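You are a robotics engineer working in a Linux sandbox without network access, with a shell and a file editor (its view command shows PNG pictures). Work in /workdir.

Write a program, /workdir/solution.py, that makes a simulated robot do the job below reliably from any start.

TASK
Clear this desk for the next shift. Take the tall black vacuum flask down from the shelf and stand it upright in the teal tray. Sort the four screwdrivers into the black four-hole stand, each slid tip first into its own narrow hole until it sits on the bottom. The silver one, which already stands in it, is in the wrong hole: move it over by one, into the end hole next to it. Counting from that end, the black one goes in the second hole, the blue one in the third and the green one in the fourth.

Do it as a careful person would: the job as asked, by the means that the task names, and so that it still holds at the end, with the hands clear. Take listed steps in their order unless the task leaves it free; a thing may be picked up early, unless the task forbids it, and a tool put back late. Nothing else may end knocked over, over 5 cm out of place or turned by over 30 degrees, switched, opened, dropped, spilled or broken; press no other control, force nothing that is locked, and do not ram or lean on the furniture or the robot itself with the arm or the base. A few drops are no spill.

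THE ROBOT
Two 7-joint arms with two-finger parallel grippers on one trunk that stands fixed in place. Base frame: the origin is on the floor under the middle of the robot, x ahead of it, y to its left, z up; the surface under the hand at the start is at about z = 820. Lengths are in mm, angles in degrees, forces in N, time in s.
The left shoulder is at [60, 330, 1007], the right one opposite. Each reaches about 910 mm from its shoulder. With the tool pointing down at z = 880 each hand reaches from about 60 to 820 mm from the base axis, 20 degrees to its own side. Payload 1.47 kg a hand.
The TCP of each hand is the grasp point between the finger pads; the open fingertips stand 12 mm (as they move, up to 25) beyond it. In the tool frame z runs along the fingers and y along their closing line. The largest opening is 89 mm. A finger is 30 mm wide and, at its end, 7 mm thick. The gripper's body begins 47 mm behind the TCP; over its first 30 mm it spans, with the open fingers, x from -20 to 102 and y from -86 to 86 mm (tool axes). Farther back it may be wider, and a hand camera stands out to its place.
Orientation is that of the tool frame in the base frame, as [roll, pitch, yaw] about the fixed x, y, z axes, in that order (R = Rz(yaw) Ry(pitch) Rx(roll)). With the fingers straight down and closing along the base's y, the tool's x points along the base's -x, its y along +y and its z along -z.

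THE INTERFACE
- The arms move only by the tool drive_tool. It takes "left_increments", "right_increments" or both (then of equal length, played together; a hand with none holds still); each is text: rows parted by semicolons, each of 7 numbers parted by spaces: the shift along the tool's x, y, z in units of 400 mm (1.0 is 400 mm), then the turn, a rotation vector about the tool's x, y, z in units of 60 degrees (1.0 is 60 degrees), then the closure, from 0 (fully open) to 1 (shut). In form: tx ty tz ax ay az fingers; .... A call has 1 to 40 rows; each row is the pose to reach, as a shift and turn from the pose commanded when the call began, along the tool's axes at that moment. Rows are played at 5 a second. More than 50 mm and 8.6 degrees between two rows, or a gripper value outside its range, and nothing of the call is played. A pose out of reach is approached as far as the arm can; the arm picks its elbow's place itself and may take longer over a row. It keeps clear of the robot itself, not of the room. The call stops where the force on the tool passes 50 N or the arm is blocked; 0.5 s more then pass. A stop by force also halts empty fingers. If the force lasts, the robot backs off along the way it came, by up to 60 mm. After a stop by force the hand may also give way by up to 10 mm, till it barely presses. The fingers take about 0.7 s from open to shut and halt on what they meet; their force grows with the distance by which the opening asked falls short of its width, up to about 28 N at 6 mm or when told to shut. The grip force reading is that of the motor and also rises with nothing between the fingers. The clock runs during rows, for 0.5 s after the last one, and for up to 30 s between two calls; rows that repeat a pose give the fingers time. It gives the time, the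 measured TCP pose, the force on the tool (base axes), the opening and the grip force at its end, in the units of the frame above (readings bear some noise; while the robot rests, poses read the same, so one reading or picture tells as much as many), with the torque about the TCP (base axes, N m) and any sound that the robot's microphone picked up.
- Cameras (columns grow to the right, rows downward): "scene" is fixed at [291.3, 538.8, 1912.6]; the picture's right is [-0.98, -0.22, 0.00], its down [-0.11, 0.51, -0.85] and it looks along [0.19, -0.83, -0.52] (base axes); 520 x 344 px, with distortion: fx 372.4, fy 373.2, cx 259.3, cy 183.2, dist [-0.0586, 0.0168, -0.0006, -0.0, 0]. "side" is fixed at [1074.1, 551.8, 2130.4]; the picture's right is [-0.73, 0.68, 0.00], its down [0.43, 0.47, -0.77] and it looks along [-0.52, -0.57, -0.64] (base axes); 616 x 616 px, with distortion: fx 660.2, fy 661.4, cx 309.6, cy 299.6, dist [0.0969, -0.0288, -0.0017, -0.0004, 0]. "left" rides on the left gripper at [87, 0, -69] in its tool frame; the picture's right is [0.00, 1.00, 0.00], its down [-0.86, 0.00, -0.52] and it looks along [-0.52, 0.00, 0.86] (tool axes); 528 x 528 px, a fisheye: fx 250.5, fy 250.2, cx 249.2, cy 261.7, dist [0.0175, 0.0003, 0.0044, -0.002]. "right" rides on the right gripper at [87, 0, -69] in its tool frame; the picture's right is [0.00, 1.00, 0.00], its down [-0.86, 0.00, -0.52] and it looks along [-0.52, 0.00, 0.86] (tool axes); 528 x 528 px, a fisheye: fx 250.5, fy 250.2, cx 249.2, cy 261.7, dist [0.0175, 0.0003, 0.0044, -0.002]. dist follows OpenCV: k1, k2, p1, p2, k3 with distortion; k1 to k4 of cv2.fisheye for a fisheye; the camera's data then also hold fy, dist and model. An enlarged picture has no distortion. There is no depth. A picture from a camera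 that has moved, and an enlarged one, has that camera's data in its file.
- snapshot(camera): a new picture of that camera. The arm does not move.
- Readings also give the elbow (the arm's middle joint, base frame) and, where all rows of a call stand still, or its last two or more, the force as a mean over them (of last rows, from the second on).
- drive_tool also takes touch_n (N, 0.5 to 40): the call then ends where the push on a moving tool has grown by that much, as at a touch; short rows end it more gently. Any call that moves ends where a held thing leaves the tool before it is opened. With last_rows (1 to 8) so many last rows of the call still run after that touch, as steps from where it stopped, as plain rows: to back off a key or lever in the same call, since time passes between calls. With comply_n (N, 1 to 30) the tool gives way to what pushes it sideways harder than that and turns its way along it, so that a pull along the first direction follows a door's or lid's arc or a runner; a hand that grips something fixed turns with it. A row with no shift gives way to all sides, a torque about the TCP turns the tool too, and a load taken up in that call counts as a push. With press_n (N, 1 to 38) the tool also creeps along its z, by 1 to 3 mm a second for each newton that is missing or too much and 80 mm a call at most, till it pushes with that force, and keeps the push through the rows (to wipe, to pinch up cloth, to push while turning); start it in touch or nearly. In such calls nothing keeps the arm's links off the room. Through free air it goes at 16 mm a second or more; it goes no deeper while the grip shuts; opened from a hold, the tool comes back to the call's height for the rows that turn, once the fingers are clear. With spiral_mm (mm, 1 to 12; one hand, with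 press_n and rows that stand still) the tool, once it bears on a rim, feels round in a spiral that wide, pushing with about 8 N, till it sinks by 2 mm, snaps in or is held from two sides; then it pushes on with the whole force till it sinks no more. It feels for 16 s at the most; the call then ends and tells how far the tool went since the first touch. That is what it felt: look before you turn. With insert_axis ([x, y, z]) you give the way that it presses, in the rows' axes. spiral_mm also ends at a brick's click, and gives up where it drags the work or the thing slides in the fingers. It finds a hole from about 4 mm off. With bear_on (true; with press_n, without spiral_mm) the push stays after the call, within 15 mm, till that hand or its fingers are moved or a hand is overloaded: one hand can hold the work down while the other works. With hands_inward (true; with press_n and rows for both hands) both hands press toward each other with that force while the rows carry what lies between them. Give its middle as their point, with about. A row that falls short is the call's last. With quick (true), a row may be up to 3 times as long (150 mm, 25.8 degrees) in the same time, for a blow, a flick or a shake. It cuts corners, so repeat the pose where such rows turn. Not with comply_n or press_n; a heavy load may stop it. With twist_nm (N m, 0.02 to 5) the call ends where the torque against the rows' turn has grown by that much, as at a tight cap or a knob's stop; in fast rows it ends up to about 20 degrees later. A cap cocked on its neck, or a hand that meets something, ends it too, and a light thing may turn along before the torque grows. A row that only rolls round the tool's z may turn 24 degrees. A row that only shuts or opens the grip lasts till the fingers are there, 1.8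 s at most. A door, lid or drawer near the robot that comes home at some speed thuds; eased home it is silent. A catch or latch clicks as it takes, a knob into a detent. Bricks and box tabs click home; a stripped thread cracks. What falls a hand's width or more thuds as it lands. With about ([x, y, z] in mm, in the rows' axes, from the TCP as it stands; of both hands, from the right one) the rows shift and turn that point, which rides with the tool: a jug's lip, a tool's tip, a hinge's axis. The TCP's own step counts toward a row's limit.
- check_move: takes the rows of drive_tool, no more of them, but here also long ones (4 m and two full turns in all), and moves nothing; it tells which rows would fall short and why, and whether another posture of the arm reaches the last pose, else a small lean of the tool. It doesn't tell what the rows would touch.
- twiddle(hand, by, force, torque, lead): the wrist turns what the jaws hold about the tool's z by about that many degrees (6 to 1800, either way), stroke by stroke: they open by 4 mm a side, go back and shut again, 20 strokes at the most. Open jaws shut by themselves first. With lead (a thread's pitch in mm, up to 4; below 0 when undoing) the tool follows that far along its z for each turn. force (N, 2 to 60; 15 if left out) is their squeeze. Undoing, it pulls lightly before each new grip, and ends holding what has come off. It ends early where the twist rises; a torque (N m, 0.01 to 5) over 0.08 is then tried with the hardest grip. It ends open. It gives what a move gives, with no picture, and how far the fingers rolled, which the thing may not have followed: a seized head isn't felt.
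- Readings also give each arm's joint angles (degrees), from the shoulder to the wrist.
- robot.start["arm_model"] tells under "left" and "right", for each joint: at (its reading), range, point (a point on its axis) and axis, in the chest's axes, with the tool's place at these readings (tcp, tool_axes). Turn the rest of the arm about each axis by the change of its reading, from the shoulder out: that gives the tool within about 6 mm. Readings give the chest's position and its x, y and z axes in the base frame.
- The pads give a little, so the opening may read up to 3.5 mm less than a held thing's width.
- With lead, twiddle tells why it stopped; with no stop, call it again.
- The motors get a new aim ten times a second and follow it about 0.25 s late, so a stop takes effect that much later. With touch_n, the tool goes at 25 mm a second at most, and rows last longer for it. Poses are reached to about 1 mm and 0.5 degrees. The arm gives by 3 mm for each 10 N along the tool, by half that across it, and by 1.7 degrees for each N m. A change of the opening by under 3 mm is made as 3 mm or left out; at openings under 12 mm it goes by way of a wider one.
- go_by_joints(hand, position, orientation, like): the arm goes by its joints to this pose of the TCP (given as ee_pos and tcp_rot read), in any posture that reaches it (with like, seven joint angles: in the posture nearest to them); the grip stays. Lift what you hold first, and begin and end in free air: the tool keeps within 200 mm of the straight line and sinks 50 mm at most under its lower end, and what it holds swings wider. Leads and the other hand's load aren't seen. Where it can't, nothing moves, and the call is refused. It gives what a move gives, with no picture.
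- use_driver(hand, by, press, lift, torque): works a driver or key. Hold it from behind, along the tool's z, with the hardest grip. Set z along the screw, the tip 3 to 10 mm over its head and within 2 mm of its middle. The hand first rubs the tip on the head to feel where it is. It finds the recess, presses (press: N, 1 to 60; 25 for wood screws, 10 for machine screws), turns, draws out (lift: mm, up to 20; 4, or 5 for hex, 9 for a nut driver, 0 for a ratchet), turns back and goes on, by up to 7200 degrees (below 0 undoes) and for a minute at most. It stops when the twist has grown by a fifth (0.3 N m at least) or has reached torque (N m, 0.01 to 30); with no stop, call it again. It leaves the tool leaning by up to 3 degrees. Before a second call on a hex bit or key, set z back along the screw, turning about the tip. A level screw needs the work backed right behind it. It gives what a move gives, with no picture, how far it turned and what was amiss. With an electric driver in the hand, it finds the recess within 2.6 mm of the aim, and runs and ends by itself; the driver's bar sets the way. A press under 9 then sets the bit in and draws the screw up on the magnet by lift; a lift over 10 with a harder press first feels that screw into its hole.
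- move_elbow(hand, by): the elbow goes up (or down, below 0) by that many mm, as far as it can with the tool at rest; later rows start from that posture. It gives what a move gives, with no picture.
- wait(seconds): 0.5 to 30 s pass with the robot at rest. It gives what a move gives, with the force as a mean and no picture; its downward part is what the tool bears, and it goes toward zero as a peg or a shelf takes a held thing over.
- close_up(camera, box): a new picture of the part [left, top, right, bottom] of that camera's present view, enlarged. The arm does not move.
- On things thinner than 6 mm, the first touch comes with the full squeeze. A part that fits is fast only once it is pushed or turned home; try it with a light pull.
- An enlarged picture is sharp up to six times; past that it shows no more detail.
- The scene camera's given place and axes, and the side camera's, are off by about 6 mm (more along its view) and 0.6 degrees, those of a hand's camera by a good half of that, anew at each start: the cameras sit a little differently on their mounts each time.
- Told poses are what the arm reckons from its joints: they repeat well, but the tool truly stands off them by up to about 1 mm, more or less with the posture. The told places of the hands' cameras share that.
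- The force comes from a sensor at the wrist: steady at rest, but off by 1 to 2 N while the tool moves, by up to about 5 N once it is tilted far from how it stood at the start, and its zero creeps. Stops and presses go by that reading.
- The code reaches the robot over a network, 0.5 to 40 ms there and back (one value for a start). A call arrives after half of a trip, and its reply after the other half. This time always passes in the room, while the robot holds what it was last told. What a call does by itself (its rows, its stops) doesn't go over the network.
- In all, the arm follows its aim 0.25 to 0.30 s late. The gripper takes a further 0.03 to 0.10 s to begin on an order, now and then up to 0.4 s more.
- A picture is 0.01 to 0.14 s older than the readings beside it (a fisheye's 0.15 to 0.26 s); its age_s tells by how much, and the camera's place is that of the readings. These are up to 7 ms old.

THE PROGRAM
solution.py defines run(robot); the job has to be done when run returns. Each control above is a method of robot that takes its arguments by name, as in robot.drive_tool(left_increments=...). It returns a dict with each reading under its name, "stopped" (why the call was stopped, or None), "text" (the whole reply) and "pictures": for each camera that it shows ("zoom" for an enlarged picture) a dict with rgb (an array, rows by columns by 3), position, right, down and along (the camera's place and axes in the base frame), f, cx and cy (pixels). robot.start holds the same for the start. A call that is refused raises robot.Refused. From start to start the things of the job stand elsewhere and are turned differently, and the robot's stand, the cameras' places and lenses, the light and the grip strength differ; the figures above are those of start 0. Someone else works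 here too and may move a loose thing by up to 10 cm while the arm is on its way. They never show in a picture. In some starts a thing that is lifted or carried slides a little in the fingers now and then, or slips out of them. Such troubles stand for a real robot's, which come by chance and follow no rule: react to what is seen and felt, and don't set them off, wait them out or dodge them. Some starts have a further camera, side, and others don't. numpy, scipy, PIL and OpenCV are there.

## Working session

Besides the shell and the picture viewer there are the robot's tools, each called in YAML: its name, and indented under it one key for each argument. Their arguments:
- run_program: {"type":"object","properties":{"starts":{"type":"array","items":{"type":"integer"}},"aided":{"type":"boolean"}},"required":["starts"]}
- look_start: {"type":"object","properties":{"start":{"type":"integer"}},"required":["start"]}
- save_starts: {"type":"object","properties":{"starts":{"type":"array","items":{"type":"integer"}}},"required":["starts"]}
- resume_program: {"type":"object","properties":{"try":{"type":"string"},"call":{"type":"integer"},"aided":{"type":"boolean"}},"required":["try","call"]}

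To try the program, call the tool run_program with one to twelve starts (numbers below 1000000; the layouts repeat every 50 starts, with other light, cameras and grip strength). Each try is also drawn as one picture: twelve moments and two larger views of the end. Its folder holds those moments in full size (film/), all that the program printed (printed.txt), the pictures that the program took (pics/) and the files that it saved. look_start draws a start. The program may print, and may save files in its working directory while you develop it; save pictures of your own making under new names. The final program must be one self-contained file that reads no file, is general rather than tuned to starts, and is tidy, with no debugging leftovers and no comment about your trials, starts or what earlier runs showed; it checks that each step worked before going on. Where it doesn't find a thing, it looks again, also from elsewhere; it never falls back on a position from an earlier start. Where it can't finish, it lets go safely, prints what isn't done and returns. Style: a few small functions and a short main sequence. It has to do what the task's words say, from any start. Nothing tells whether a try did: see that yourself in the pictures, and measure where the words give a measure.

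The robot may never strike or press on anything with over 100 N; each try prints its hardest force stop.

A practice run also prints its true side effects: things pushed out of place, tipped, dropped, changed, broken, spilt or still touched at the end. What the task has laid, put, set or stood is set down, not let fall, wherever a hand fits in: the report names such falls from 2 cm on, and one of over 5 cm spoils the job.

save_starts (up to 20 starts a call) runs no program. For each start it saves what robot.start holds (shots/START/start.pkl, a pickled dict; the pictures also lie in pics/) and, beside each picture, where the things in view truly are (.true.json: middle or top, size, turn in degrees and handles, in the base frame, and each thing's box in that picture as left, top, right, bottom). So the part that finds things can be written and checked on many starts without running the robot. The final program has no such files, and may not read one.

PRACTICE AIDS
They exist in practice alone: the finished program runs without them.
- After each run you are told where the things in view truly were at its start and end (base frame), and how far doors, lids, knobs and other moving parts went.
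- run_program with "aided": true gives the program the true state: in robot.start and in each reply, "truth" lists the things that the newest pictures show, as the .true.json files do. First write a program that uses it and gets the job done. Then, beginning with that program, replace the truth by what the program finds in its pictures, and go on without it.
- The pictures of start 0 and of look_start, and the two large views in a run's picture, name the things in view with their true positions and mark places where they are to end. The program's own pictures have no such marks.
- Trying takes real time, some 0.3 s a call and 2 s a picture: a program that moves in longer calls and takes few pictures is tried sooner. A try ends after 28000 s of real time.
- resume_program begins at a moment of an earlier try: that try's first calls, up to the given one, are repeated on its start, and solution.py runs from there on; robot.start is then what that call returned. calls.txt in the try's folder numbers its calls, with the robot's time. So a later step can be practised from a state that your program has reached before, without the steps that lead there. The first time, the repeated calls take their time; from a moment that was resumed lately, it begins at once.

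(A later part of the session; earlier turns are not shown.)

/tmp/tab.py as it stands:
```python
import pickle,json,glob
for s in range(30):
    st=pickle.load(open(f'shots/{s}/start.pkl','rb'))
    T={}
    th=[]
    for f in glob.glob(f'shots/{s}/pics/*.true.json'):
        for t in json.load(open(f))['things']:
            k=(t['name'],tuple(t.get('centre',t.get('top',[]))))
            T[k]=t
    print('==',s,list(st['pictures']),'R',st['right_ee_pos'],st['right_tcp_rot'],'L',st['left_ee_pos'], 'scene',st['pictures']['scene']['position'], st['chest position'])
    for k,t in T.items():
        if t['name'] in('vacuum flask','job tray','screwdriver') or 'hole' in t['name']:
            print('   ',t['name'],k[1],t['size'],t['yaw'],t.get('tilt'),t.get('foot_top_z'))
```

```bash
cd /workdir; ls; cat src/a_head.py; cat dev.py; cat tab.py
```

```text
dev.py
devlib.py
e1.py
meas.py
mk.sh
mont.py
pics
runs
shots
solution.py
src
start0
tab.py
v
"""Clears the desk: the flask goes from the shelf into the tray, the screwdrivers into their stand.

All work is done in the desk frame (mm, degrees): the origin is on the floor under the desk's front
edge, level with the right end of the blue mat; x points to the wall, y to the left, z up.
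"""
import itertools
import warnings
from collections import namedtuple

import cv2
import numpy as np
from scipy.spatial.transform import Rotation

warnings.filterwarnings("ignore", "Gimbal lock")
RNG = np.random.default_rng(0)
UP = np.array([0.0, 0.0, 1.0])

# The workplace. Furniture and equipment to keep clear of are boxes (low corner, high corner).
DESK_Z, MAT_Z, SHELF_Z, WALL_X = 820.0, 824.0, 1310.0, 260.0
MAT_MIDDLE, MAT_SIZE = np.array([168.0, 260.0]), (300.0, 520.0)
FURNITURE = [
    ((0, -650, 700), (500, 2000, DESK_Z)),          # desk
    ((-450, -2500, 0), (500, -640, DESK_Z)),        # side desk
    ((-250, -2500, DESK_Z), (500, -670, 1000)),     # things on the side desk
    ((150, -650, 1278), (500, 2000, SHELF_Z)),      # shelf
    ((170, -2500, 1290), (500, -720, 1420)),        # side shelf
    ((WALL_X, -605, 0), (500, -105, 2500)),         # pillar
    ((238, -605, DESK_Z), (500, -105, 850)),        # skirting
    ((240, -190, DESK_Z), (500, -105, 1280)),       # post
    ((165, -200, 1130), (500, -150, 1280)),         # shelf bracket
    ((238, -600, 1010), (500, -490, 1125)),         # wall switch
    ((246, -180, 1365), (500, -150, 2500)),         # cable duct
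    ((400, -2500, 0), (500, 2000, 2500)),           # wall
    ((80, -122, 1305), (500, 5, 1640)),             # power supply and the bags on it
    ((110, 5, 1190), (500, 2000, 1480)),            # rework station and its short cord
    ((122, 25, 1050), (145, 105, 1310)),            # its long cord
    ((-10, 290, DESK_Z), (500, 2000, 1290)),        # microscope
    ((-410, 200, 0), (-190, 800, 1080)),            # chair back
    ((-430, 260, 1080), (-190, 800, 1420)),         # headrest
    ((-410, 190, 0), (0, 800, 760)),                # seat
]

# The things of the job.
FLASK_R, FLASK_H, BAR_AT, BAR_R = 50.0, 212.0, 85.0, 8.0
TRAY_SIZE, TRAY_FLOOR, TRAY_RIM = (200.0, 130.0), 828.0, 849.0
STAND_SIZE, STAND_TOP, HOLE_FLOOR, HOLE_PITCH = (50.0, 130.0), 895.0, 828.0, 30.0
DRIVER_LEN, DRIVER_R = 124.0, 6.1
DRIVER_ORDER = ("silver", "black", "blue", "green")


class Trouble(Exception):
    """A step did not work out."""


# ---------------------------------------------------------------- geometry

def turn(axis, degrees):
    return Rotation.from_euler(axis, degrees, degrees=True).as_matrix()


def pose(rotation, position):
    frame = np.eye(4)
    frame[:3, :3], frame[:3, 3] = rotation, position
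    return frame


def flat(x, y, yaw, z=0.0):
    """The frame of something that stands level at (x, y, z), turned by yaw."""
    return pose(turn("z", yaw), (x, y, z))


def shifted(frame, offset):
    return pose(frame[:3, :3], frame[:3, 3] + offset)


def backed(frame, distance):
    """The tool pose drawn back along its own fingers."""
    return shifted(frame, -distance * frame[:3, 2])


def apply(frame, points):
    return np.asarray(points, float) @ frame[:3, :3].T + frame[:3, 3]


def heading(yaw, dip=0.0):
    """Tool axes with the fingers pointing along yaw and dipping by dip, the camera on top."""
    return turn("z", yaw) @ turn("y", dip) @ np.array([[0, 0, 1], [0, -1, 0], [1, 0, 0]], float)


def wrap(degrees):
    return (degrees + 180) % 360 - 180


def unit(vectors):
    return vectors / np.linalg.norm(vectors, axis=-1, keepdims=True)


def grid(*axes):
    return np.array(list(itertools.product(*axes)), float)


def in_rows(poses, step=40.0, swing=7.0):
    """Straight lines through the poses, cut into rows of at most step mm and swing degrees."""
    rows = [poses[0]]
    for a, b in zip(poses, poses[1:]):
        twist = Rotation.from_matrix(a[:3, :3].T @ b[:3, :3]).as_rotvec()
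        shift = b[:3, 3] - a[:3, 3]
        count = int(max(np.linalg.norm(shift) / step, np.degrees(np.linalg.norm(twist)) / swing)) + 1
        for part in np.arange(1, count + 1) / count:
            rotation = a[:3, :3] @ Rotation.from_rotvec(twist * part).as_matrix()
            rows.append(pose(rotation, a[:3, 3] + shift * part))
    return np.array(rows)


def climb(score, guesses, spread, rounds=10, count=120):
    """The parameters that score best: from the best guess on, by ever finer random tries."""
    guesses = np.atleast_2d(np.asarray(guesses, float))
    scores = np.concatenate([score(guesses[i:i + 1000]) for i in range(0, len(guesses), 1000)])
    best, top = guesses[scores.argmax()], scores.max()
    for level in range(rounds):
        tries = best + RNG.normal(size=(count, len(best))) * np.multiply(spread, 0.7 ** level)
        scores = score(tries)
        if scores.max() > top:
            best, top = tries[scores.argmax()], scores.max()
    return best, top


# ---------------------------------------------------------------- keeping clear

def block(frame, low, high):
    """An obstacle: the box between two corners, given in that frame."""
    low, high = np.array(low, float), np.array(high, float)
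    return frame @ pose(np.eye(3), (low + high) / 2), (high - low) / 2


def gaps(centres, radii, blocks):
    """The least distance between each set of balls (..., ball, 3) and the obstacles."""
    least = np.full(centres.shape[:-2], np.inf)
    for frame, half in blocks:
        beyond = np.abs((centres - frame[:3, 3]) @ frame[:3, :3]) - half
        outside = np.maximum(beyond, 0)
        distance = np.sqrt(np.einsum("...i,...i", outside, outside)) + np.minimum(beyond.max(-1), 0)
        least = np.minimum(least, (distance - radii).min(-1))
    return least


def hand_balls(opening):
    """Balls (x, y, z, radius) in the tool frame that cover the gripper at this opening."""
    half, tip = opening / 2, fingertip(opening)
    balls = [(95, 0, -78, 24), (58, 0, -108, 14), (-32, 0, -88, 26), (-32, 0, -110, 26), (0, 0, -150, 46)]
    for side in (-1, 1):
        balls += [(x, side * (half + 3.5), tip - 4, 4) for x in (-11, 11)]
        balls += [(0, side * (half + 6), tip - 32, 16), (0, side * (42 + 0.4 * opening), -46 - 0.2 * opening, 12),
                  (0, side * 30, -60, 25), (0, side * 20, -105, 34)]
    return np.array(balls, float)


def fingertip(opening):
    """How far beyond the TCP the fingertips stand."""
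    return np.sqrt(55.0 ** 2 - (opening / 2 - 8.9) ** 2) - 30.0


def placed(frames, balls):
    """The centres of balls that ride with each of the frames."""
    return np.einsum("...ij,bj->...bi", frames[..., :3, :3], balls[:, :3]) + frames[..., None, :3, 3]


class Chain:
    """One arm's kinematics in the desk frame, for many postures at a time."""

    def __init__(self, start, hand, to_desk):
        model = start["arm_model"][hand]
        chest = to_desk @ pose(np.array(start["chest axes"]).T, start["chest position"])
        self.zero, (self.low, self.high) = np.array(model["at"]), np.array(model["range"]).T
        self.points = apply(chest, model["point"])
        self.axes = unit(np.array(model["axis"]) @ chest[:3, :3].T)
        self.tool = chest @ pose(np.array(model["tool_axes"]).T, model["tcp"])
        self.trunk = [block(chest, (-110, -440, -400), (170, 440, -260)),      # plate
                      block(chest, (-110, -55, -400), (20, 55, 800)),          # mast
                      block(chest, (-150, -90, 480), (110, 90, 800))]          # head

    def forward(self, postures):
        """The tool's frames, a point on each joint's axis, and those axes."""
        link = np.broadcast_to(np.eye(4), (len(postures), 4, 4))
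        points, axes = [], []
        for point, axis, angle in zip(self.points, self.axes, np.radians(postures - self.zero).T):
            points.append(link[:, :3, :3] @ point + link[:, :3, 3])
            axes.append(link[:, :3, :3] @ axis)
            cross, joint = np.cross(np.eye(3), axis), np.tile(np.eye(4), (len(postures), 1, 1))
            joint[:, :3, :3] += np.sin(angle)[:, None, None] * cross + (1 - np.cos(angle))[:, None, None] * (cross @ cross)
            joint[:, :3, 3] = point - joint[:, :3, :3] @ point
            link = link @ joint
        return link @ self.tool, np.stack(points, 1), np.stack(axes, 1)

    def solve(self, target, postures, steps):
        """Moves the postures to the pose by the least joint motion, as the robot does; gives the miss too."""
        for _ in range(steps):
            tools, points, axes = self.forward(postures)
            twist = Rotation.from_matrix(target[:3, :3] @ tools[:, :3, :3].transpose(0, 2, 1)).as_rotvec()
            error = np.hstack([target[:3, 3] - tools[:, :3, 3], 200 * twist])
            jacobian = np.concatenate([np.cross(axes, tools[:, None, :3, 3] - points), 200 * axes], 2)
            weights = np.linalg.solve(jacobian.transpose(0, 2, 1) @ jacobian + 50 * np.eye(6), error[..., None])
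            change = np.degrees(jacobian @ weights)[..., 0]
            change /= np.maximum(1, np.abs(change).max(1, keepdims=True) / 25)
            postures = np.clip(postures + change, self.low, self.high)
        return postures, np.linalg.norm(error, axis=1)

    def link_balls(self, postures):
        """The tool's frames, and the centres and radii of balls that cover the links, shoulder first."""
        tools, points, axes = self.forward(postures)
        shoulder, elbow, wrist = points[:, 1], points[:, 3], points[:, 4]
        bend = wrist + axes[:, 4] * np.sum((elbow - wrist) * axes[:, 4], 1, keepdims=True)
        balls = [(shoulder - 180 * UP, 65), (shoulder - 90 * UP, 65), (shoulder, 85),
                 ((shoulder + points[:, 2]) / 2, 70), (elbow, 95), (bend, 62),
                 ((2 * bend + wrist) / 3, 60), ((bend + 2 * wrist) / 3, 60),
                 (wrist + 35 * axes[:, 5], 50), (wrist - 35 * axes[:, 5], 50),
                 (tools[:, :3, 3] - 243 * tools[:, :3, 2], 48), (tools[:, :3, 3] - 195 * tools[:, :3, 2], 43)]
        return tools, np.stack([c for c, _ in balls], 1), np.array([r for _, r in balls], float)

    def slack(self, postures, blocks, hand, with_hand=False):
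        """How much room (in mm or the like) each posture leaves to the obstacles, itself and its limits."""
        tools, centres, radii = self.link_balls(postures)
        centres, radii = np.concatenate([centres, placed(tools, hand)], 1), np.concatenate([radii, hand[:, 3]])
        moving = slice(3, None if with_hand else 12)
        room = gaps(centres[:, moving], radii[moving], blocks)
        trunk = gaps(centres[:, 3:], radii[3:], self.trunk) - 15
        apart = np.linalg.norm(centres[:, :4, None] - centres[:, None, 8:], axis=-1) - radii[:4, None] - radii[8:]
        limits = np.minimum(postures - self.low, self.high - postures).min(1)
        stretch = postures[:, 3] - 25
        return np.min([room, trunk, apart.min((1, 2)), 2 * limits - 4, 2 * stretch], 0)

    def trace(self, postures, rows, blocks, hand):
        """The least slack on the way when the rows are driven from each of the postures."""
        way, least = [], np.full(len(postures), np.inf)
        for row in rows:
            reached, miss = self.solve(row, postures, 4)
            least = np.minimum(least, np.where(miss < 2, 100 - 3 * np.abs(reached - postures).max(1), -100))
            postures = reached
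            way.append(reached)
        return np.minimum(least, self.slack(np.concatenate(way), blocks, hand).reshape(len(rows), -1).min(0))

    def postures_at(self, target, near):
        """Many postures that put the tool at the pose."""
        seeds = np.vstack([near + RNG.normal(size=(30, 7)) * np.linspace(0, 50, 30)[:, None],
                           RNG.uniform(self.low, self.high, (150, 7))])
        postures, miss = self.solve(target, np.clip(seeds, self.low, self.high), 30)
        return postures[miss < 1]
import pickle,json,glob,time,sys
import numpy as np
np.set_printoptions(precision=1,suppress=True,linewidth=200)
from tab import truth
def load(*parts):
    g={}
    exec(compile('\n'.join(open(f'/workdir/src/{p}.py').read() for p in parts),'sol','exec'),g)
    return g
def start(s): return pickle.load(open(f'/workdir/shots/{s}/start.pkl','rb'))
def true_desk(T):
    h=[t for t in T if t['name']=='desk stand hole one'][0]
    a=np.radians(h['yaw']+90);D=np.eye(4);D[:2,:2]=[[np.cos(a),-np.sin(a)],[np.sin(a),np.cos(a)]]
    D[:2,3]=np.array(h['top'][:2])+D[:2,:2]@[-110,60];return D
def true_flask(T,D):
    f=[t for t in T if t['name']=='vacuum flask'][0]
    c=D[:3,:3].T@(np.array(f['centre'])-D[:3,3]);y=(f['yaw']-np.degrees(np.arctan2(D[1,0],D[0,0]))+180)%360-180
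    return np.array([c[0]-23*np.cos(np.radians(y)),c[1]-23*np.sin(np.radians(y)),y])
import pickle,json,glob,sys
import numpy as np
def truth(s):
    T={}
    for f in glob.glob(f'shots/{s}/pics/*.true.json'):
        for t in json.load(open(f))['things']:
            k=(t['name'],tuple(t.get('centre',t.get('top',[]))))
            T[k]=t
    return list(T.values())
if __name__=='__main__':
  for s in range(30):
    st=pickle.load(open(f'shots/{s}/start.pkl','rb'))
    T=truth(s)
    h=[t for t in T if t['name']=='desk stand hole one']
    if not h: print(s,'no hole',[t['name'] for t in T]);continue
    h=h[0]
    a=np.radians(h['yaw']+90)
    R=np.array([[np.cos(a),-np.sin(a)],[np.sin(a),np.cos(a)]])
    o=np.array(h['top'][:2])
    L=lambda p:tuple(int(x) for x in np.round(R.T@(np.array(p[:2])-o)))
    f=[t for t in T if t['name']=='vacuum flask'][0]
    tr=[t for t in T if t['name']=='job tray'][0]
    print(s,'side' in st['pictures'],'h1',o,h['yaw']+90,'Rsh',L([60,-330]),'Lsh',L([60,330]),'Rtcp',L(st['right_ee_pos']),'fl',L(f['centre']),(f['yaw']-h['yaw']-90+180)%360-180,'tray',L(tr['centre']),[L(t['centre']) for t in T if t['name']=='screwdriver'],'cam',L(st['pictures']['scene']['position']))
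  for t in truth(11): print(t)
```

```bash
cd /workdir; cat devlib.py; cat mk.sh; cat mont.py; cat meas.py; ls runs
```

```text
import numpy as np, cv2, pickle
from scipy.spatial.transform import Rotation as Rot
from scipy.optimize import least_squares
np.set_printoptions(precision=2,suppress=True,linewidth=200)
def unit(v):
    v=np.asarray(v,float); return v/np.linalg.norm(v)
def pose(R,p):
    T=np.eye(4);T[:3,:3]=R;T[:3,3]=p;return T
def rz(a): return Rot.from_euler('z',a,degrees=True).as_matrix()
def tool_rot(yaw,dip,roll=0):
    """tool z heads along yaw, dipping by dip; roll 0: camera on top"""
    base=np.array([[0,0,1],[0,-1,0],[1,0,0]],float)
    return rz(yaw)@Rot.from_euler('y',dip,degrees=True).as_matrix()@base@rz(roll)
def desk_from_truth(tr):
    h=[t for t in tr if t['name']=='desk stand hole one'][0]
    return pose(rz(h['yaw']+90),[h['top'][0],h['top'][1],0])
class Kin:
    def __init__(s,start,hand):
        m=start['arm_model'][hand]
        s.at=np.array(m['at']);s.rng=np.array(m['range'])
        C=np.array(start['chest axes']).T;c=np.array(start['chest position'])
        s.pt=np.array(m['point'])@C.T+c;s.ax=np.array(m['axis'])@C.T
        s.ax/=np.linalg.norm(s.ax,axis=1)[:,None]
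        s.T0=pose(C@np.array(m['tool_axes']).T,C@np.array(m['tcp'])+c)
    def fk(s,q):
        R=np.eye(3);t=np.zeros(3);P=[];A=[]
        Rs=Rot.from_rotvec(s.ax*np.radians(q-s.at)[:,None]).as_matrix()
        for i in range(7):
            P.append(R@s.pt[i]+t);A.append(R@s.ax[i])
            t=t+R@(s.pt[i]-Rs[i]@s.pt[i]);R=R@Rs[i]
        return pose(R,t)@s.T0,np.array(P),np.array(A)
    def ik(s,T,q,it=60,margin=3):
        q=np.array(q,float)
        for _ in range(it):
            F,P,A=s.fk(q)
            e=np.r_[T[:3,3]-F[:3,3],200*Rot.from_matrix(T[:3,:3]@F[:3,:3].T).as_rotvec()]
            if np.linalg.norm(e)<0.3: return q
            J=np.vstack([np.cross(A,F[:3,3]-P).T,200*A.T])
            d=np.degrees(J.T@np.linalg.solve(J@J.T+100*np.eye(6),e))
            q=np.clip(q+d*min(1,20/abs(d).max()),s.rng[:,0]+margin,s.rng[:,1]-margin)
        return None
class Arm:
    def __init__(s,robot,hand):
        s.robot=robot;s.hand=hand;s.r=robot.start;s.grip=0.;s.kin=Kin(robot.start,hand) if 'arm_model' in robot.start else None
    def get(s,k): return np.array(s.r[f'{s.hand}_{k}'])
    @property
    def T(s): return pose(Rot.from_euler('xyz',s.get('tcp_rot'),degrees=True).as_matrix(),s.get('ee_pos'))
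    def rows(s,Ts,step=40,turn=7):
        out=[];a=s.T
        for b in Ts:
            rv=Rot.from_matrix(a[:3,:3].T@b[:3,:3]).as_rotvec();d=b[:3,3]-a[:3,3]
            n=max(1,int(np.ceil(max(np.linalg.norm(d)/step,np.degrees(np.linalg.norm(rv))/turn))))
            out+=[pose(a[:3,:3]@Rot.from_rotvec(rv*k/n).as_matrix(),a[:3,3]+d*k/n) for k in range(1,n+1)]
            a=b
        return out
    def text(s,Ts):
        I=np.linalg.inv(s.T);o=[]
        for T in Ts:
            d=I@T
            o.append(' '.join(f'{x:.5f}' for x in [*(d[:3,3]/400),*(np.degrees(Rot.from_matrix(d[:3,:3]).as_rotvec())/60),s.grip]))
        return '; '.join(o)
    def move(s,*Ts,step=40,turn=7,hold=1,**kw):
        rows=s.rows(Ts,step,turn);rows+=[rows[-1]]*hold
        while rows:
            k=1
            T0=s.T
            while k<min(40,len(rows)) and Rot.from_matrix(T0[:3,:3].T@rows[k][:3,:3]).magnitude()<2.9:k+=1
            s.r=s.robot.drive_tool(**{f'{s.hand}_increments':s.text(rows[:k])},**kw);rows=rows[k:]
            if s.r['stopped']: print('STOP',s.r['stopped']);break
        return s.r['stopped']
    def jaw(s,width,n=4):
        s.grip=float(np.clip(1-width/88.8,0,1))
        s.r=s.robot.drive_tool(**{f'{s.hand}_increments':'; '.join([f'0 0 0 0 0 0 {s.grip:.4f}']*n)})
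    def joints(s,T,like=None):
        kw={} if like is None else {'like':[float(x) for x in like]}
        s.r=s.robot.go_by_joints(hand=s.hand,position=[float(x) for x in T[:3,3]],orientation=[float(x) for x in Rot.from_matrix(T[:3,:3]).as_euler('xyz',degrees=True)],**kw)
    def snap(s): return s.robot.snapshot(camera=s.hand)['pictures'][s.hand]
    def status(s,tag,D=np.eye(4)):
        T=np.linalg.inv(D)@s.T
        print(tag,'t',s.r['time_s'],'p',T[:3,3],'z',T[:3,2],'x',T[:3,0],'q',s.get('joint angles'),'F',D[:3,:3].T@s.get('contact_force'),'M',D[:3,:3].T@s.get('wrist_torque'),'w',s.get('grip_width'),s.get('grasp_force'),s.r['stopped'])
def cam_axes(c): return np.array([c['right'],c['down'],c['along']],float)
def project(c,P):
    v=(np.atleast_2d(P)-c['position'])@cam_axes(c).T
    m=c.get('model');k=c.get('dist')
    if m=='fisheye':
        r=np.hypot(v[:,0],v[:,1])+1e-9;t=np.arctan2(r,v[:,2])
        xy=v[:,:2]*(t*(1+k[0]*t**2+k[1]*t**4+k[2]*t**6+k[3]*t**8)/r)[:,None]
    else:
        xy=v[:,:2]/v[:,2:]
        if m=='radial':
            x,y=xy.T;r2=x*x+y*y;g=1+k[0]*r2+k[1]*r2**2+k[4]*r2**3
            xy=np.c_[x*g+2*k[2]*x*y+k[3]*(r2+2*x*x),y*g+k[2]*(r2+2*y*y)+2*k[3]*x*y]
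    return xy*[c['f'],c.get('fy',c['f'])]+[c['cx'],c['cy']]
def rays(c,uv):
    uv=np.atleast_2d(np.array(uv,float));m=c.get('model')
    xy=(uv-[c['cx'],c['cy']])/[c['f'],c.get('fy',c['f'])]
    if m=='fisheye':
        k=c['dist'];r=np.linalg.norm(xy,axis=1)+1e-9;t=r.copy()
        for _ in range(10): t=r/(1+k[0]*t**2+k[1]*t**4+k[2]*t**6+k[3]*t**8)
        v=np.c_[xy*(np.sin(t)/r)[:,None],np.cos(t)]
    else:
        if m=='radial': xy=cv2.undistortPoints(xy[:,None],np.eye(3),np.array(c['dist']))[:,0]
        v=np.c_[xy,np.ones(len(xy))]
    v=v@cam_axes(c);return v/np.linalg.norm(v,axis=1)[:,None]
def zoom(robot,name,c,pts,pad=5):
    uv=project(c,pts);h,w=c['rgb'].shape[:2]
    lo=np.maximum(uv.min(0)-pad,0);hi=np.minimum(uv.max(0)+pad,[w,h])
    return robot.close_up(camera=name,box=[int(lo[0]),int(lo[1]),int(hi[0]),int(hi[1])])['pictures']['zoom']
def boxpts(D,lo,hi):
    import itertools
    return np.array(list(itertools.product(*zip(lo,hi))),float)@D[:3,:3].T+D[:3,3]
def flask_truth(r,D):
    f=[t for t in r['truth'] if t['name']=='vacuum flask']
    if not f: return None
    f=f[0];c=D[:3,:3].T@(np.array(f['centre'])-D[:3,3]);y=f['yaw']-np.degrees(np.arctan2(D[1,0],D[0,0]));y=(y+180)%360-180
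    h=rz(y)[:,0]
    return c-23*h,y,f['tilt'],f['foot_top_z']
import warnings; warnings.filterwarnings('ignore')
def drivers_truth(r,D):
    return [((D[:3,:3].T@(np.array(t['centre'])-D[:3,3])).round(),t['tilt'],t['foot_top_z']) for t in r['truth'] if t['name'].startswith('screwdriver')]
#!/bin/bash
cat devlib.py $1 > solution.py
import cv2,numpy as np,sys
def mont(files,out,cols,scale=1):
    ims=[cv2.imread(f) for f in files]
    ims=[i for i in ims if i is not None]
    h=max(i.shape[0] for i in ims);w=max(i.shape[1] for i in ims)
    rows=(len(ims)+cols-1)//cols
    M=np.zeros((rows*h,cols*w,3),np.uint8)
    for k,i in enumerate(ims):
        M[k//cols*h:k//cols*h+i.shape[0],k%cols*w:k%cols*w+i.shape[1]]=i
    if scale!=1: M=cv2.resize(M,None,fx=scale,fy=scale,interpolation=cv2.INTER_AREA if scale<1 else cv2.INTER_CUBIC)
    cv2.imwrite(out,M)
if __name__=='__main__':
    mont(sys.argv[4:],sys.argv[1],int(sys.argv[2]),float(sys.argv[3]))
from devlib import *
def ortho(c,D,o,u,v,ur,vr,res=1.,grid=50):
    U,V=np.meshgrid(np.arange(ur[0],ur[1],res*np.sign(ur[1]-ur[0])),np.arange(vr[0],vr[1],res*np.sign(vr[1]-vr[0])))
    P=np.array(o)+U[...,None]*np.array(u)+V[...,None]*np.array(v)
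    uv=project(c,P.reshape(-1,3)@D[:3,:3].T+D[:3,3]).reshape(*U.shape,2).astype(np.float32)
    im=cv2.remap(np.ascontiguousarray(c['rgb'][...,::-1]),uv[...,0],uv[...,1],cv2.INTER_CUBIC)
    im=(255*(im/255.)**0.7).astype(np.uint8)
    if grid:
      for g in range(-2000,2001,grid):
        x=int((g-ur[0])/res*np.sign(ur[1]-ur[0]))
        if 0<=x<im.shape[1]: im[::3,x]=(0,255,255);cv2.putText(im,str(g),(x+1,10),0,.35,(0,0,255))
        y=int((g-vr[0])/res*np.sign(vr[1]-vr[0]))
        if 0<=y<im.shape[0]: im[y,::3]=(0,255,255);cv2.putText(im,str(g),(1,y-1),0,.35,(0,0,255))
    return im
def tri(D,obs):
    A=np.zeros((3,3));b=np.zeros(3)
    for c,uv in obs:
        d=rays(c,uv)[0];M=np.eye(3)-np.outer(d,d);A+=M;b+=M@c['position']
    p=np.linalg.solve(A,b);return D[:3,:3].T@(p-D[:3,3])
003_start0
004_start0
005_start0
006_start0
007_start8
008_start11
009_start11
010_start11
```

```bash
cd /workdir; python mont.py v/m.png 2 1 start0/pics/000_scene.png start0/pics/000_side.png start0/pics/000_left.png start0/pics/000_right.png; python tab.py | tail -50; cat e1.py
```

```text
0 True h1 [ 640. -449.] -45.0 Rsh (-494, -326) Lsh (-961, 141) Rtcp (-136, -506) fl (83, -161) 76.0 tray (20, 165) [(3, -28), (-71, -165), (-72, -215), (-71, -265)] cam (-945, 452)
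1 True h1 [ 640. -449.] -45.0 Rsh (-494, -326) Lsh (-961, 141) Rtcp (-137, -505) fl (94, -194) -59.0 tray (20, 165) [(3, -28), (-71, -165), (-72, -215), (-71, -265)] cam (-678, 572)
2 True h1 [ 640. -449.] -45.0 Rsh (-494, -326) Lsh (-961, 141) Rtcp (-136, -505) fl (86, -274) 98.0 tray (20, 165) [(3, -28), (-71, -165), (-72, -215), (-71, -265)] cam (-688, 403)
3 True h1 [ 499. -378.] -45.0 Rsh (-344, -276) Lsh (-811, 190) Rtcp (-82, -409) fl (98, -159) 89.0 tray (20, 164) [(2, -29), (-72, -165), (-71, -216), (-72, -266)] cam (-589, 700)
4 True h1 [ 640. -449.] -45.0 Rsh (-494, -326) Lsh (-961, 141) Rtcp (-136, -505) fl (95, -249) 70.0 tray (20, 165) [(3, -28), (-71, -165), (-72, -215), (-71, -265)] cam (-651, 501)
5 True h1 [ 499. -449.] -45.0 Rsh (-395, -226) Lsh (-861, 240) Rtcp (-37, -406) fl (87, -152) -90.0 tray (19, 165) [(2, -29), (-72, -165), (-72, -215), (-72, -266)] cam (-827, 694)
6 True h1 [ 640. -449.] -45.0 Rsh (-494, -326) Lsh (-961, 141) Rtcp (-136, -505) fl (100, -206) -47.0 tray (20, 165) [(3, -28), (-71, -165), (-72, -215), (-71, -265)] cam (-625, 749)
7 True h1 [ 640. -449.] -45.0 Rsh (-494, -326) Lsh (-961, 141) Rtcp (-136, -506) fl (103, -279) -81.0 tray (20, 165) [(3, -28), (-71, -165), (-72, -215), (-71, -265)] cam (-650, 533)
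8 True h1 [ 534. -414.] -45.0 Rsh (-395, -276) Lsh (-861, 191) Rtcp (-36, -455) fl (89, -190) -90.0 tray (20, 165) [(2, -28), (-72, -165), (-72, -215), (-72, -264)] cam (-621, 724)
9 True h1 [ 640. -449.] -45.0 Rsh (-494, -326) Lsh (-961, 141) Rtcp (-136, -505) fl (92, -242) -81.0 tray (20, 165) [(3, -28), (-71, -165), (-72, -215), (-71, -265)] cam (-779, 656)
10 True h1 [ 534. -414.] -45.0 Rsh (-395, -276) Lsh (-861, 191) Rtcp (-37, -456) fl (86, -175) -79.0 tray (20, 165) [(2, -28), (-72, -165), (-72, -215), (-72, -264)] cam (-670, 403)
11 True h1 [720. 185.] 0.0 Rsh (-660, -515) Lsh (-660, 145) Rtcp (-393, -515) fl (78, -367) -80.0 tray (20, 165) [(2, -28), (-72, -165), (-72, -215), (-72, -265)] cam (-828, -1338)
12 True h1 [ 534. -414.] -45.0 Rsh (-395, -276) Lsh (-861, 191) Rtcp (-37, -455) fl (86, -257) -74.0 tray (20, 165) [(2, -28), (-72, -165), (-72, -215), (-72, -264)] cam (-541, 563)
13 True h1 [720. 185.] 0.0 Rsh (-660, -515) Lsh (-660, 145) Rtcp (-393, -515) fl (91, -341) 108.0 tray (20, 165) [(2, -28), (-72, -165), (-72, -215), (-72, -265)] cam (-490, 613)
14 True h1 [ 640. -449.] -45.0 Rsh (-494, -326) Lsh (-961, 141) Rtcp (-137, -506) fl (103, -189) 50.0 tray (20, 165) [(3, -28), (-71, -165), (-72, -215), (-71, -265)] cam (-773, 702)
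15 True h1 [ 640. -449.] -45.0 Rsh (-494, -326) Lsh (-961, 141) Rtcp (-136, -505) fl (103, -262) -82.0 tray (20, 165) [(3, -28), (-71, -165), (-72, -215), (-71, -265)] cam (-864, 614)
16 True h1 [ 640. -449.] -45.0 Rsh (-494, -326) Lsh (-961, 141) Rtcp (-137, -506) fl (98, -237) 70.0 tray (20, 165) [(3, -28), (-71, -165), (-72, -215), (-71, -265)] cam (-655, 540)
17 True h1 [ 640. -449.] -45.0 Rsh (-494, -326) Lsh (-961, 141) Rtcp (-136, -505) fl (92, -247) 110.0 tray (20, 165) [(3, -28), (-71, -165), (-72, -215), (-71, -265)] cam (-964, 670)
18 True h1 [ 640. -449.] -45.0 Rsh (-494, -326) Lsh (-961, 141) Rtcp (-136, -505) fl (103, -330) -79.0 tray (20, 165) [(3, -28), (-71, -165), (-72, -215), (-71, -265)] cam (-800, 595)
19 True h1 [ 640. -449.] -45.0 Rsh (-494, -326) Lsh (-961, 141) Rtcp (-136, -505) fl (101, -234) -51.0 tray (20, 165) [(3, -28), (-71, -165), (-72, -215), (-71, -265)] cam (-804, 415)
20 True h1 [ 640. -449.] -45.0 Rsh (-494, -326) Lsh (-961, 141) Rtcp (-136, -506) fl (91, -334) -78.0 tray (20, 165) [(3, -28), (-71, -165), (-72, -215), (-71, -265)] cam (-746, 564)
21 True h1 [ 640. -449.] -45.0 Rsh (-494, -326) Lsh (-961, 141) Rtcp (-136, -506) fl (95, -190) 50.0 tray (20, 165) [(3, -28), (-71, -165), (-72, -215), (-71, -265)] cam (-931, 665)
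22 True h1 [ 640. -449.] -45.0 Rsh (-494, -326) Lsh (-961, 141) Rtcp (-136, -505) fl (89, -242) -72.0 tray (20, 165) [(3, -28), (-71, -165), (-72, -215), (-71, -265)] cam (-747, 578)
23 True h1 [720. 185.] 0.0 Rsh (-660, -515) Lsh (-660, 145) Rtcp (-393, -515) fl (71, -302) 91.0 tray (20, 165) [(2, -28), (-72, -165), (-72, -215), (-72, -265)] cam (25, 648)
24 True h1 [ 534. -414.] -45.0 Rsh (-395, -276) Lsh (-861, 191) Rtcp (-36, -456) fl (91, -257) -79.0 tray (20, 165) [(2, -28), (-72, -165), (-72, -215), (-72, -264)] cam (-747, 507)
25 True h1 [ 640. -449.] -45.0 Rsh (-494, -326) Lsh (-961, 141) Rtcp (-136, -505) fl (93, -311) -106.0 tray (20, 165) [(3, -28), (-71, -165), (-72, -215), (-71, -265)] cam (-672, 467)
26 True h1 [ 640. -449.] -45.0 Rsh (-494, -326) Lsh (-961, 141) Rtcp (-136, -505) fl (91, -200) -62.0 tray (20, 165) [(3, -28), (-71, -165), (-72, -215), (-71, -265)] cam (-603, 630)
27 True h1 [ 640. -449.] -45.0 Rsh (-494, -326) Lsh (-961, 141) Rtcp (-136, -506) fl (95, -248) -101.0 tray (20, 165) [(3, -28), (-71, -165), (-72, -215), (-71, -265)] cam (-621, -974)
28 True h1 [720. 185.] 0.0 Rsh (-660, -515) Lsh (-660, 145) Rtcp (-393, -515) fl (96, -394) 69.0 tray (20, 165) [(2, -28), (-72, -165), (-72, -215), (-72, -265)] cam (-392, -666)
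29 True h1 [ 640. -449.] -45.0 Rsh (-494, -326) Lsh (-961, 141) Rtcp (-136, -505) fl (81, -248) -92.0 tray (20, 165) [(3, -28), (-71, -165), (-72, -215), (-71, -265)] cam (-825, 349)
{'name': 'vacuum flask', 'centre': [798.0, -182.0, 1416.0], 'size': [146.0, 100.0, 212.0], 'yaw': -80.0, 'tilt': 0, 'foot_top_z': [1310.0, 1522.0]}
{'name': 'job tray', 'centre': [740.0, 350.0, 836.0], 'size': [130.0, 200.0, 25.0], 'yaw': -90.0, 'tilt': 0, 'foot_top_z': [824.0, 849.0], 'box': [229, 302, 283, 358]}
{'name': 'screwdriver', 'centre': [722.0, 157.0, 890.0], 'size': [13.0, 12.0, 124.0], 'yaw': -90.0, 'tilt': 3, 'foot_top_z': [828.0, 952.0], 'box': [171, 340, 184, 364]}
{'name': 'desk stand hole one', 'top': [720.0, 185.0, 828.0], 'size': [17.0, 17.0], 'yaw': -90.0}
{'name': 'screwdriver', 'centre': [648.0, 20.0, 826.0], 'size': [13.0, 12.0, 124.0], 'yaw': -90.0, 'tilt': 90, 'foot_top_z': [820.0, 832.0], 'box': [123, 281, 135, 308]}
{'name': 'desk stand hole two', 'top': [720.0, 155.0, 828.0], 'size': [17.0, 17.0], 'yaw': -90.0}
{'name': 'screwdriver', 'centre': [648.0, -30.0, 826.0], 'size': [13.0, 12.0, 124.0], 'yaw': -90.0, 'tilt': 90, 'foot_top_z': [820.0, 832.0], 'box': [106, 281, 122, 318]}
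{'name': 'desk stand hole three', 'top': [720.0, 125.0, 828.0], 'size': [17.0, 17.0], 'yaw': -90.0}
{'name': 'screwdriver', 'centre': [648.0, -80.0, 826.0], 'size': [13.0, 12.0, 124.0], 'yaw': -90.0, 'tilt': 90, 'foot_top_z': [817.0, 835.0], 'box': [91, 280, 107, 315]}
{'name': 'desk stand hole four', 'top': [720.0, 95.0, 828.0], 'size': [17.0, 17.0], 'yaw': -90.0}
{'name': 'shelf power supply power switch', 'centre': [706.0, 226.0, 1335.0], 'handles': [[702.0, 226.0, 1335.0]], 'moves': 'turns', 'axis': [0.0, 1.0, 0.0], 'pivot': [708.0, 226.0, 1334.0], 'now': 12.0, 'shut_open': [-12.0, 12.0]}
{'name': 'hot air wand cord', 'centre': [740.0, 310.0, 1198.0], 'corners': [[763.0, 337.0, 1340.0], [729.0, 342.0, 1151.0], [747.0, 276.0, 1302.0], [758.0, 279.0, 1343.0]], 'top_z': 1343.0, 'box': [218, 403, 256, 440]}
{'name': 'shelf power supply voltage dial', 'centre': [700.0, 213.0, 1374.0], 'handles': [[698.0, 213.0, 1374.0]], 'moves': 'turns', 'axis': [1.0, 0.0, 0.0], 'pivot': [710.0, 213.0, 1374.0], 'now': 120.0, 'shut_open': [0.0, 240.0]}
{'name': 'shelf power supply output button', 'centre': [707.0, 158.0, 1378.0], 'handles': [[704.0, 158.0, 1378.0]], 'moves': 'slides', 'axis': [1.0, 0.0, 0.0], 'now': -0.0, 'shut_open': [0.0, 3.0]}
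def run(robot):
    D=desk_from_truth(robot.start['truth']);a=Arm(robot,'right');l=Arm(robot,'left');pics=[]
    T=pose(tool_rot(0,0),[560,-250,1300])
    q=a.kin.ik(T,[0,-32,2,105,107,-49,-113]);a.joints(T,q);a.status('r')
    l.move(pose(Rot.from_euler('x',-85,degrees=True).as_matrix()@l.T[:3,:3],[420,100,1300]));l.status('l')
    for roll,w in ((0,89),(-90,89),(-90,30),(-90,0)):
        a.r=robot.wait(seconds=0.5)
        a.move(pose(tool_rot(0,0,roll),[560,-250,1300]));a.jaw(w);a.status('r');c=l.snap()
        pics.append((a.T,a.get('joint angles'),c,zoom(robot,'left',c,boxpts(np.eye(4),[250,-250,1180],[600,-250,1420]))))
    pickle.dump((D,pics),open('pics.pkl','wb'))
```

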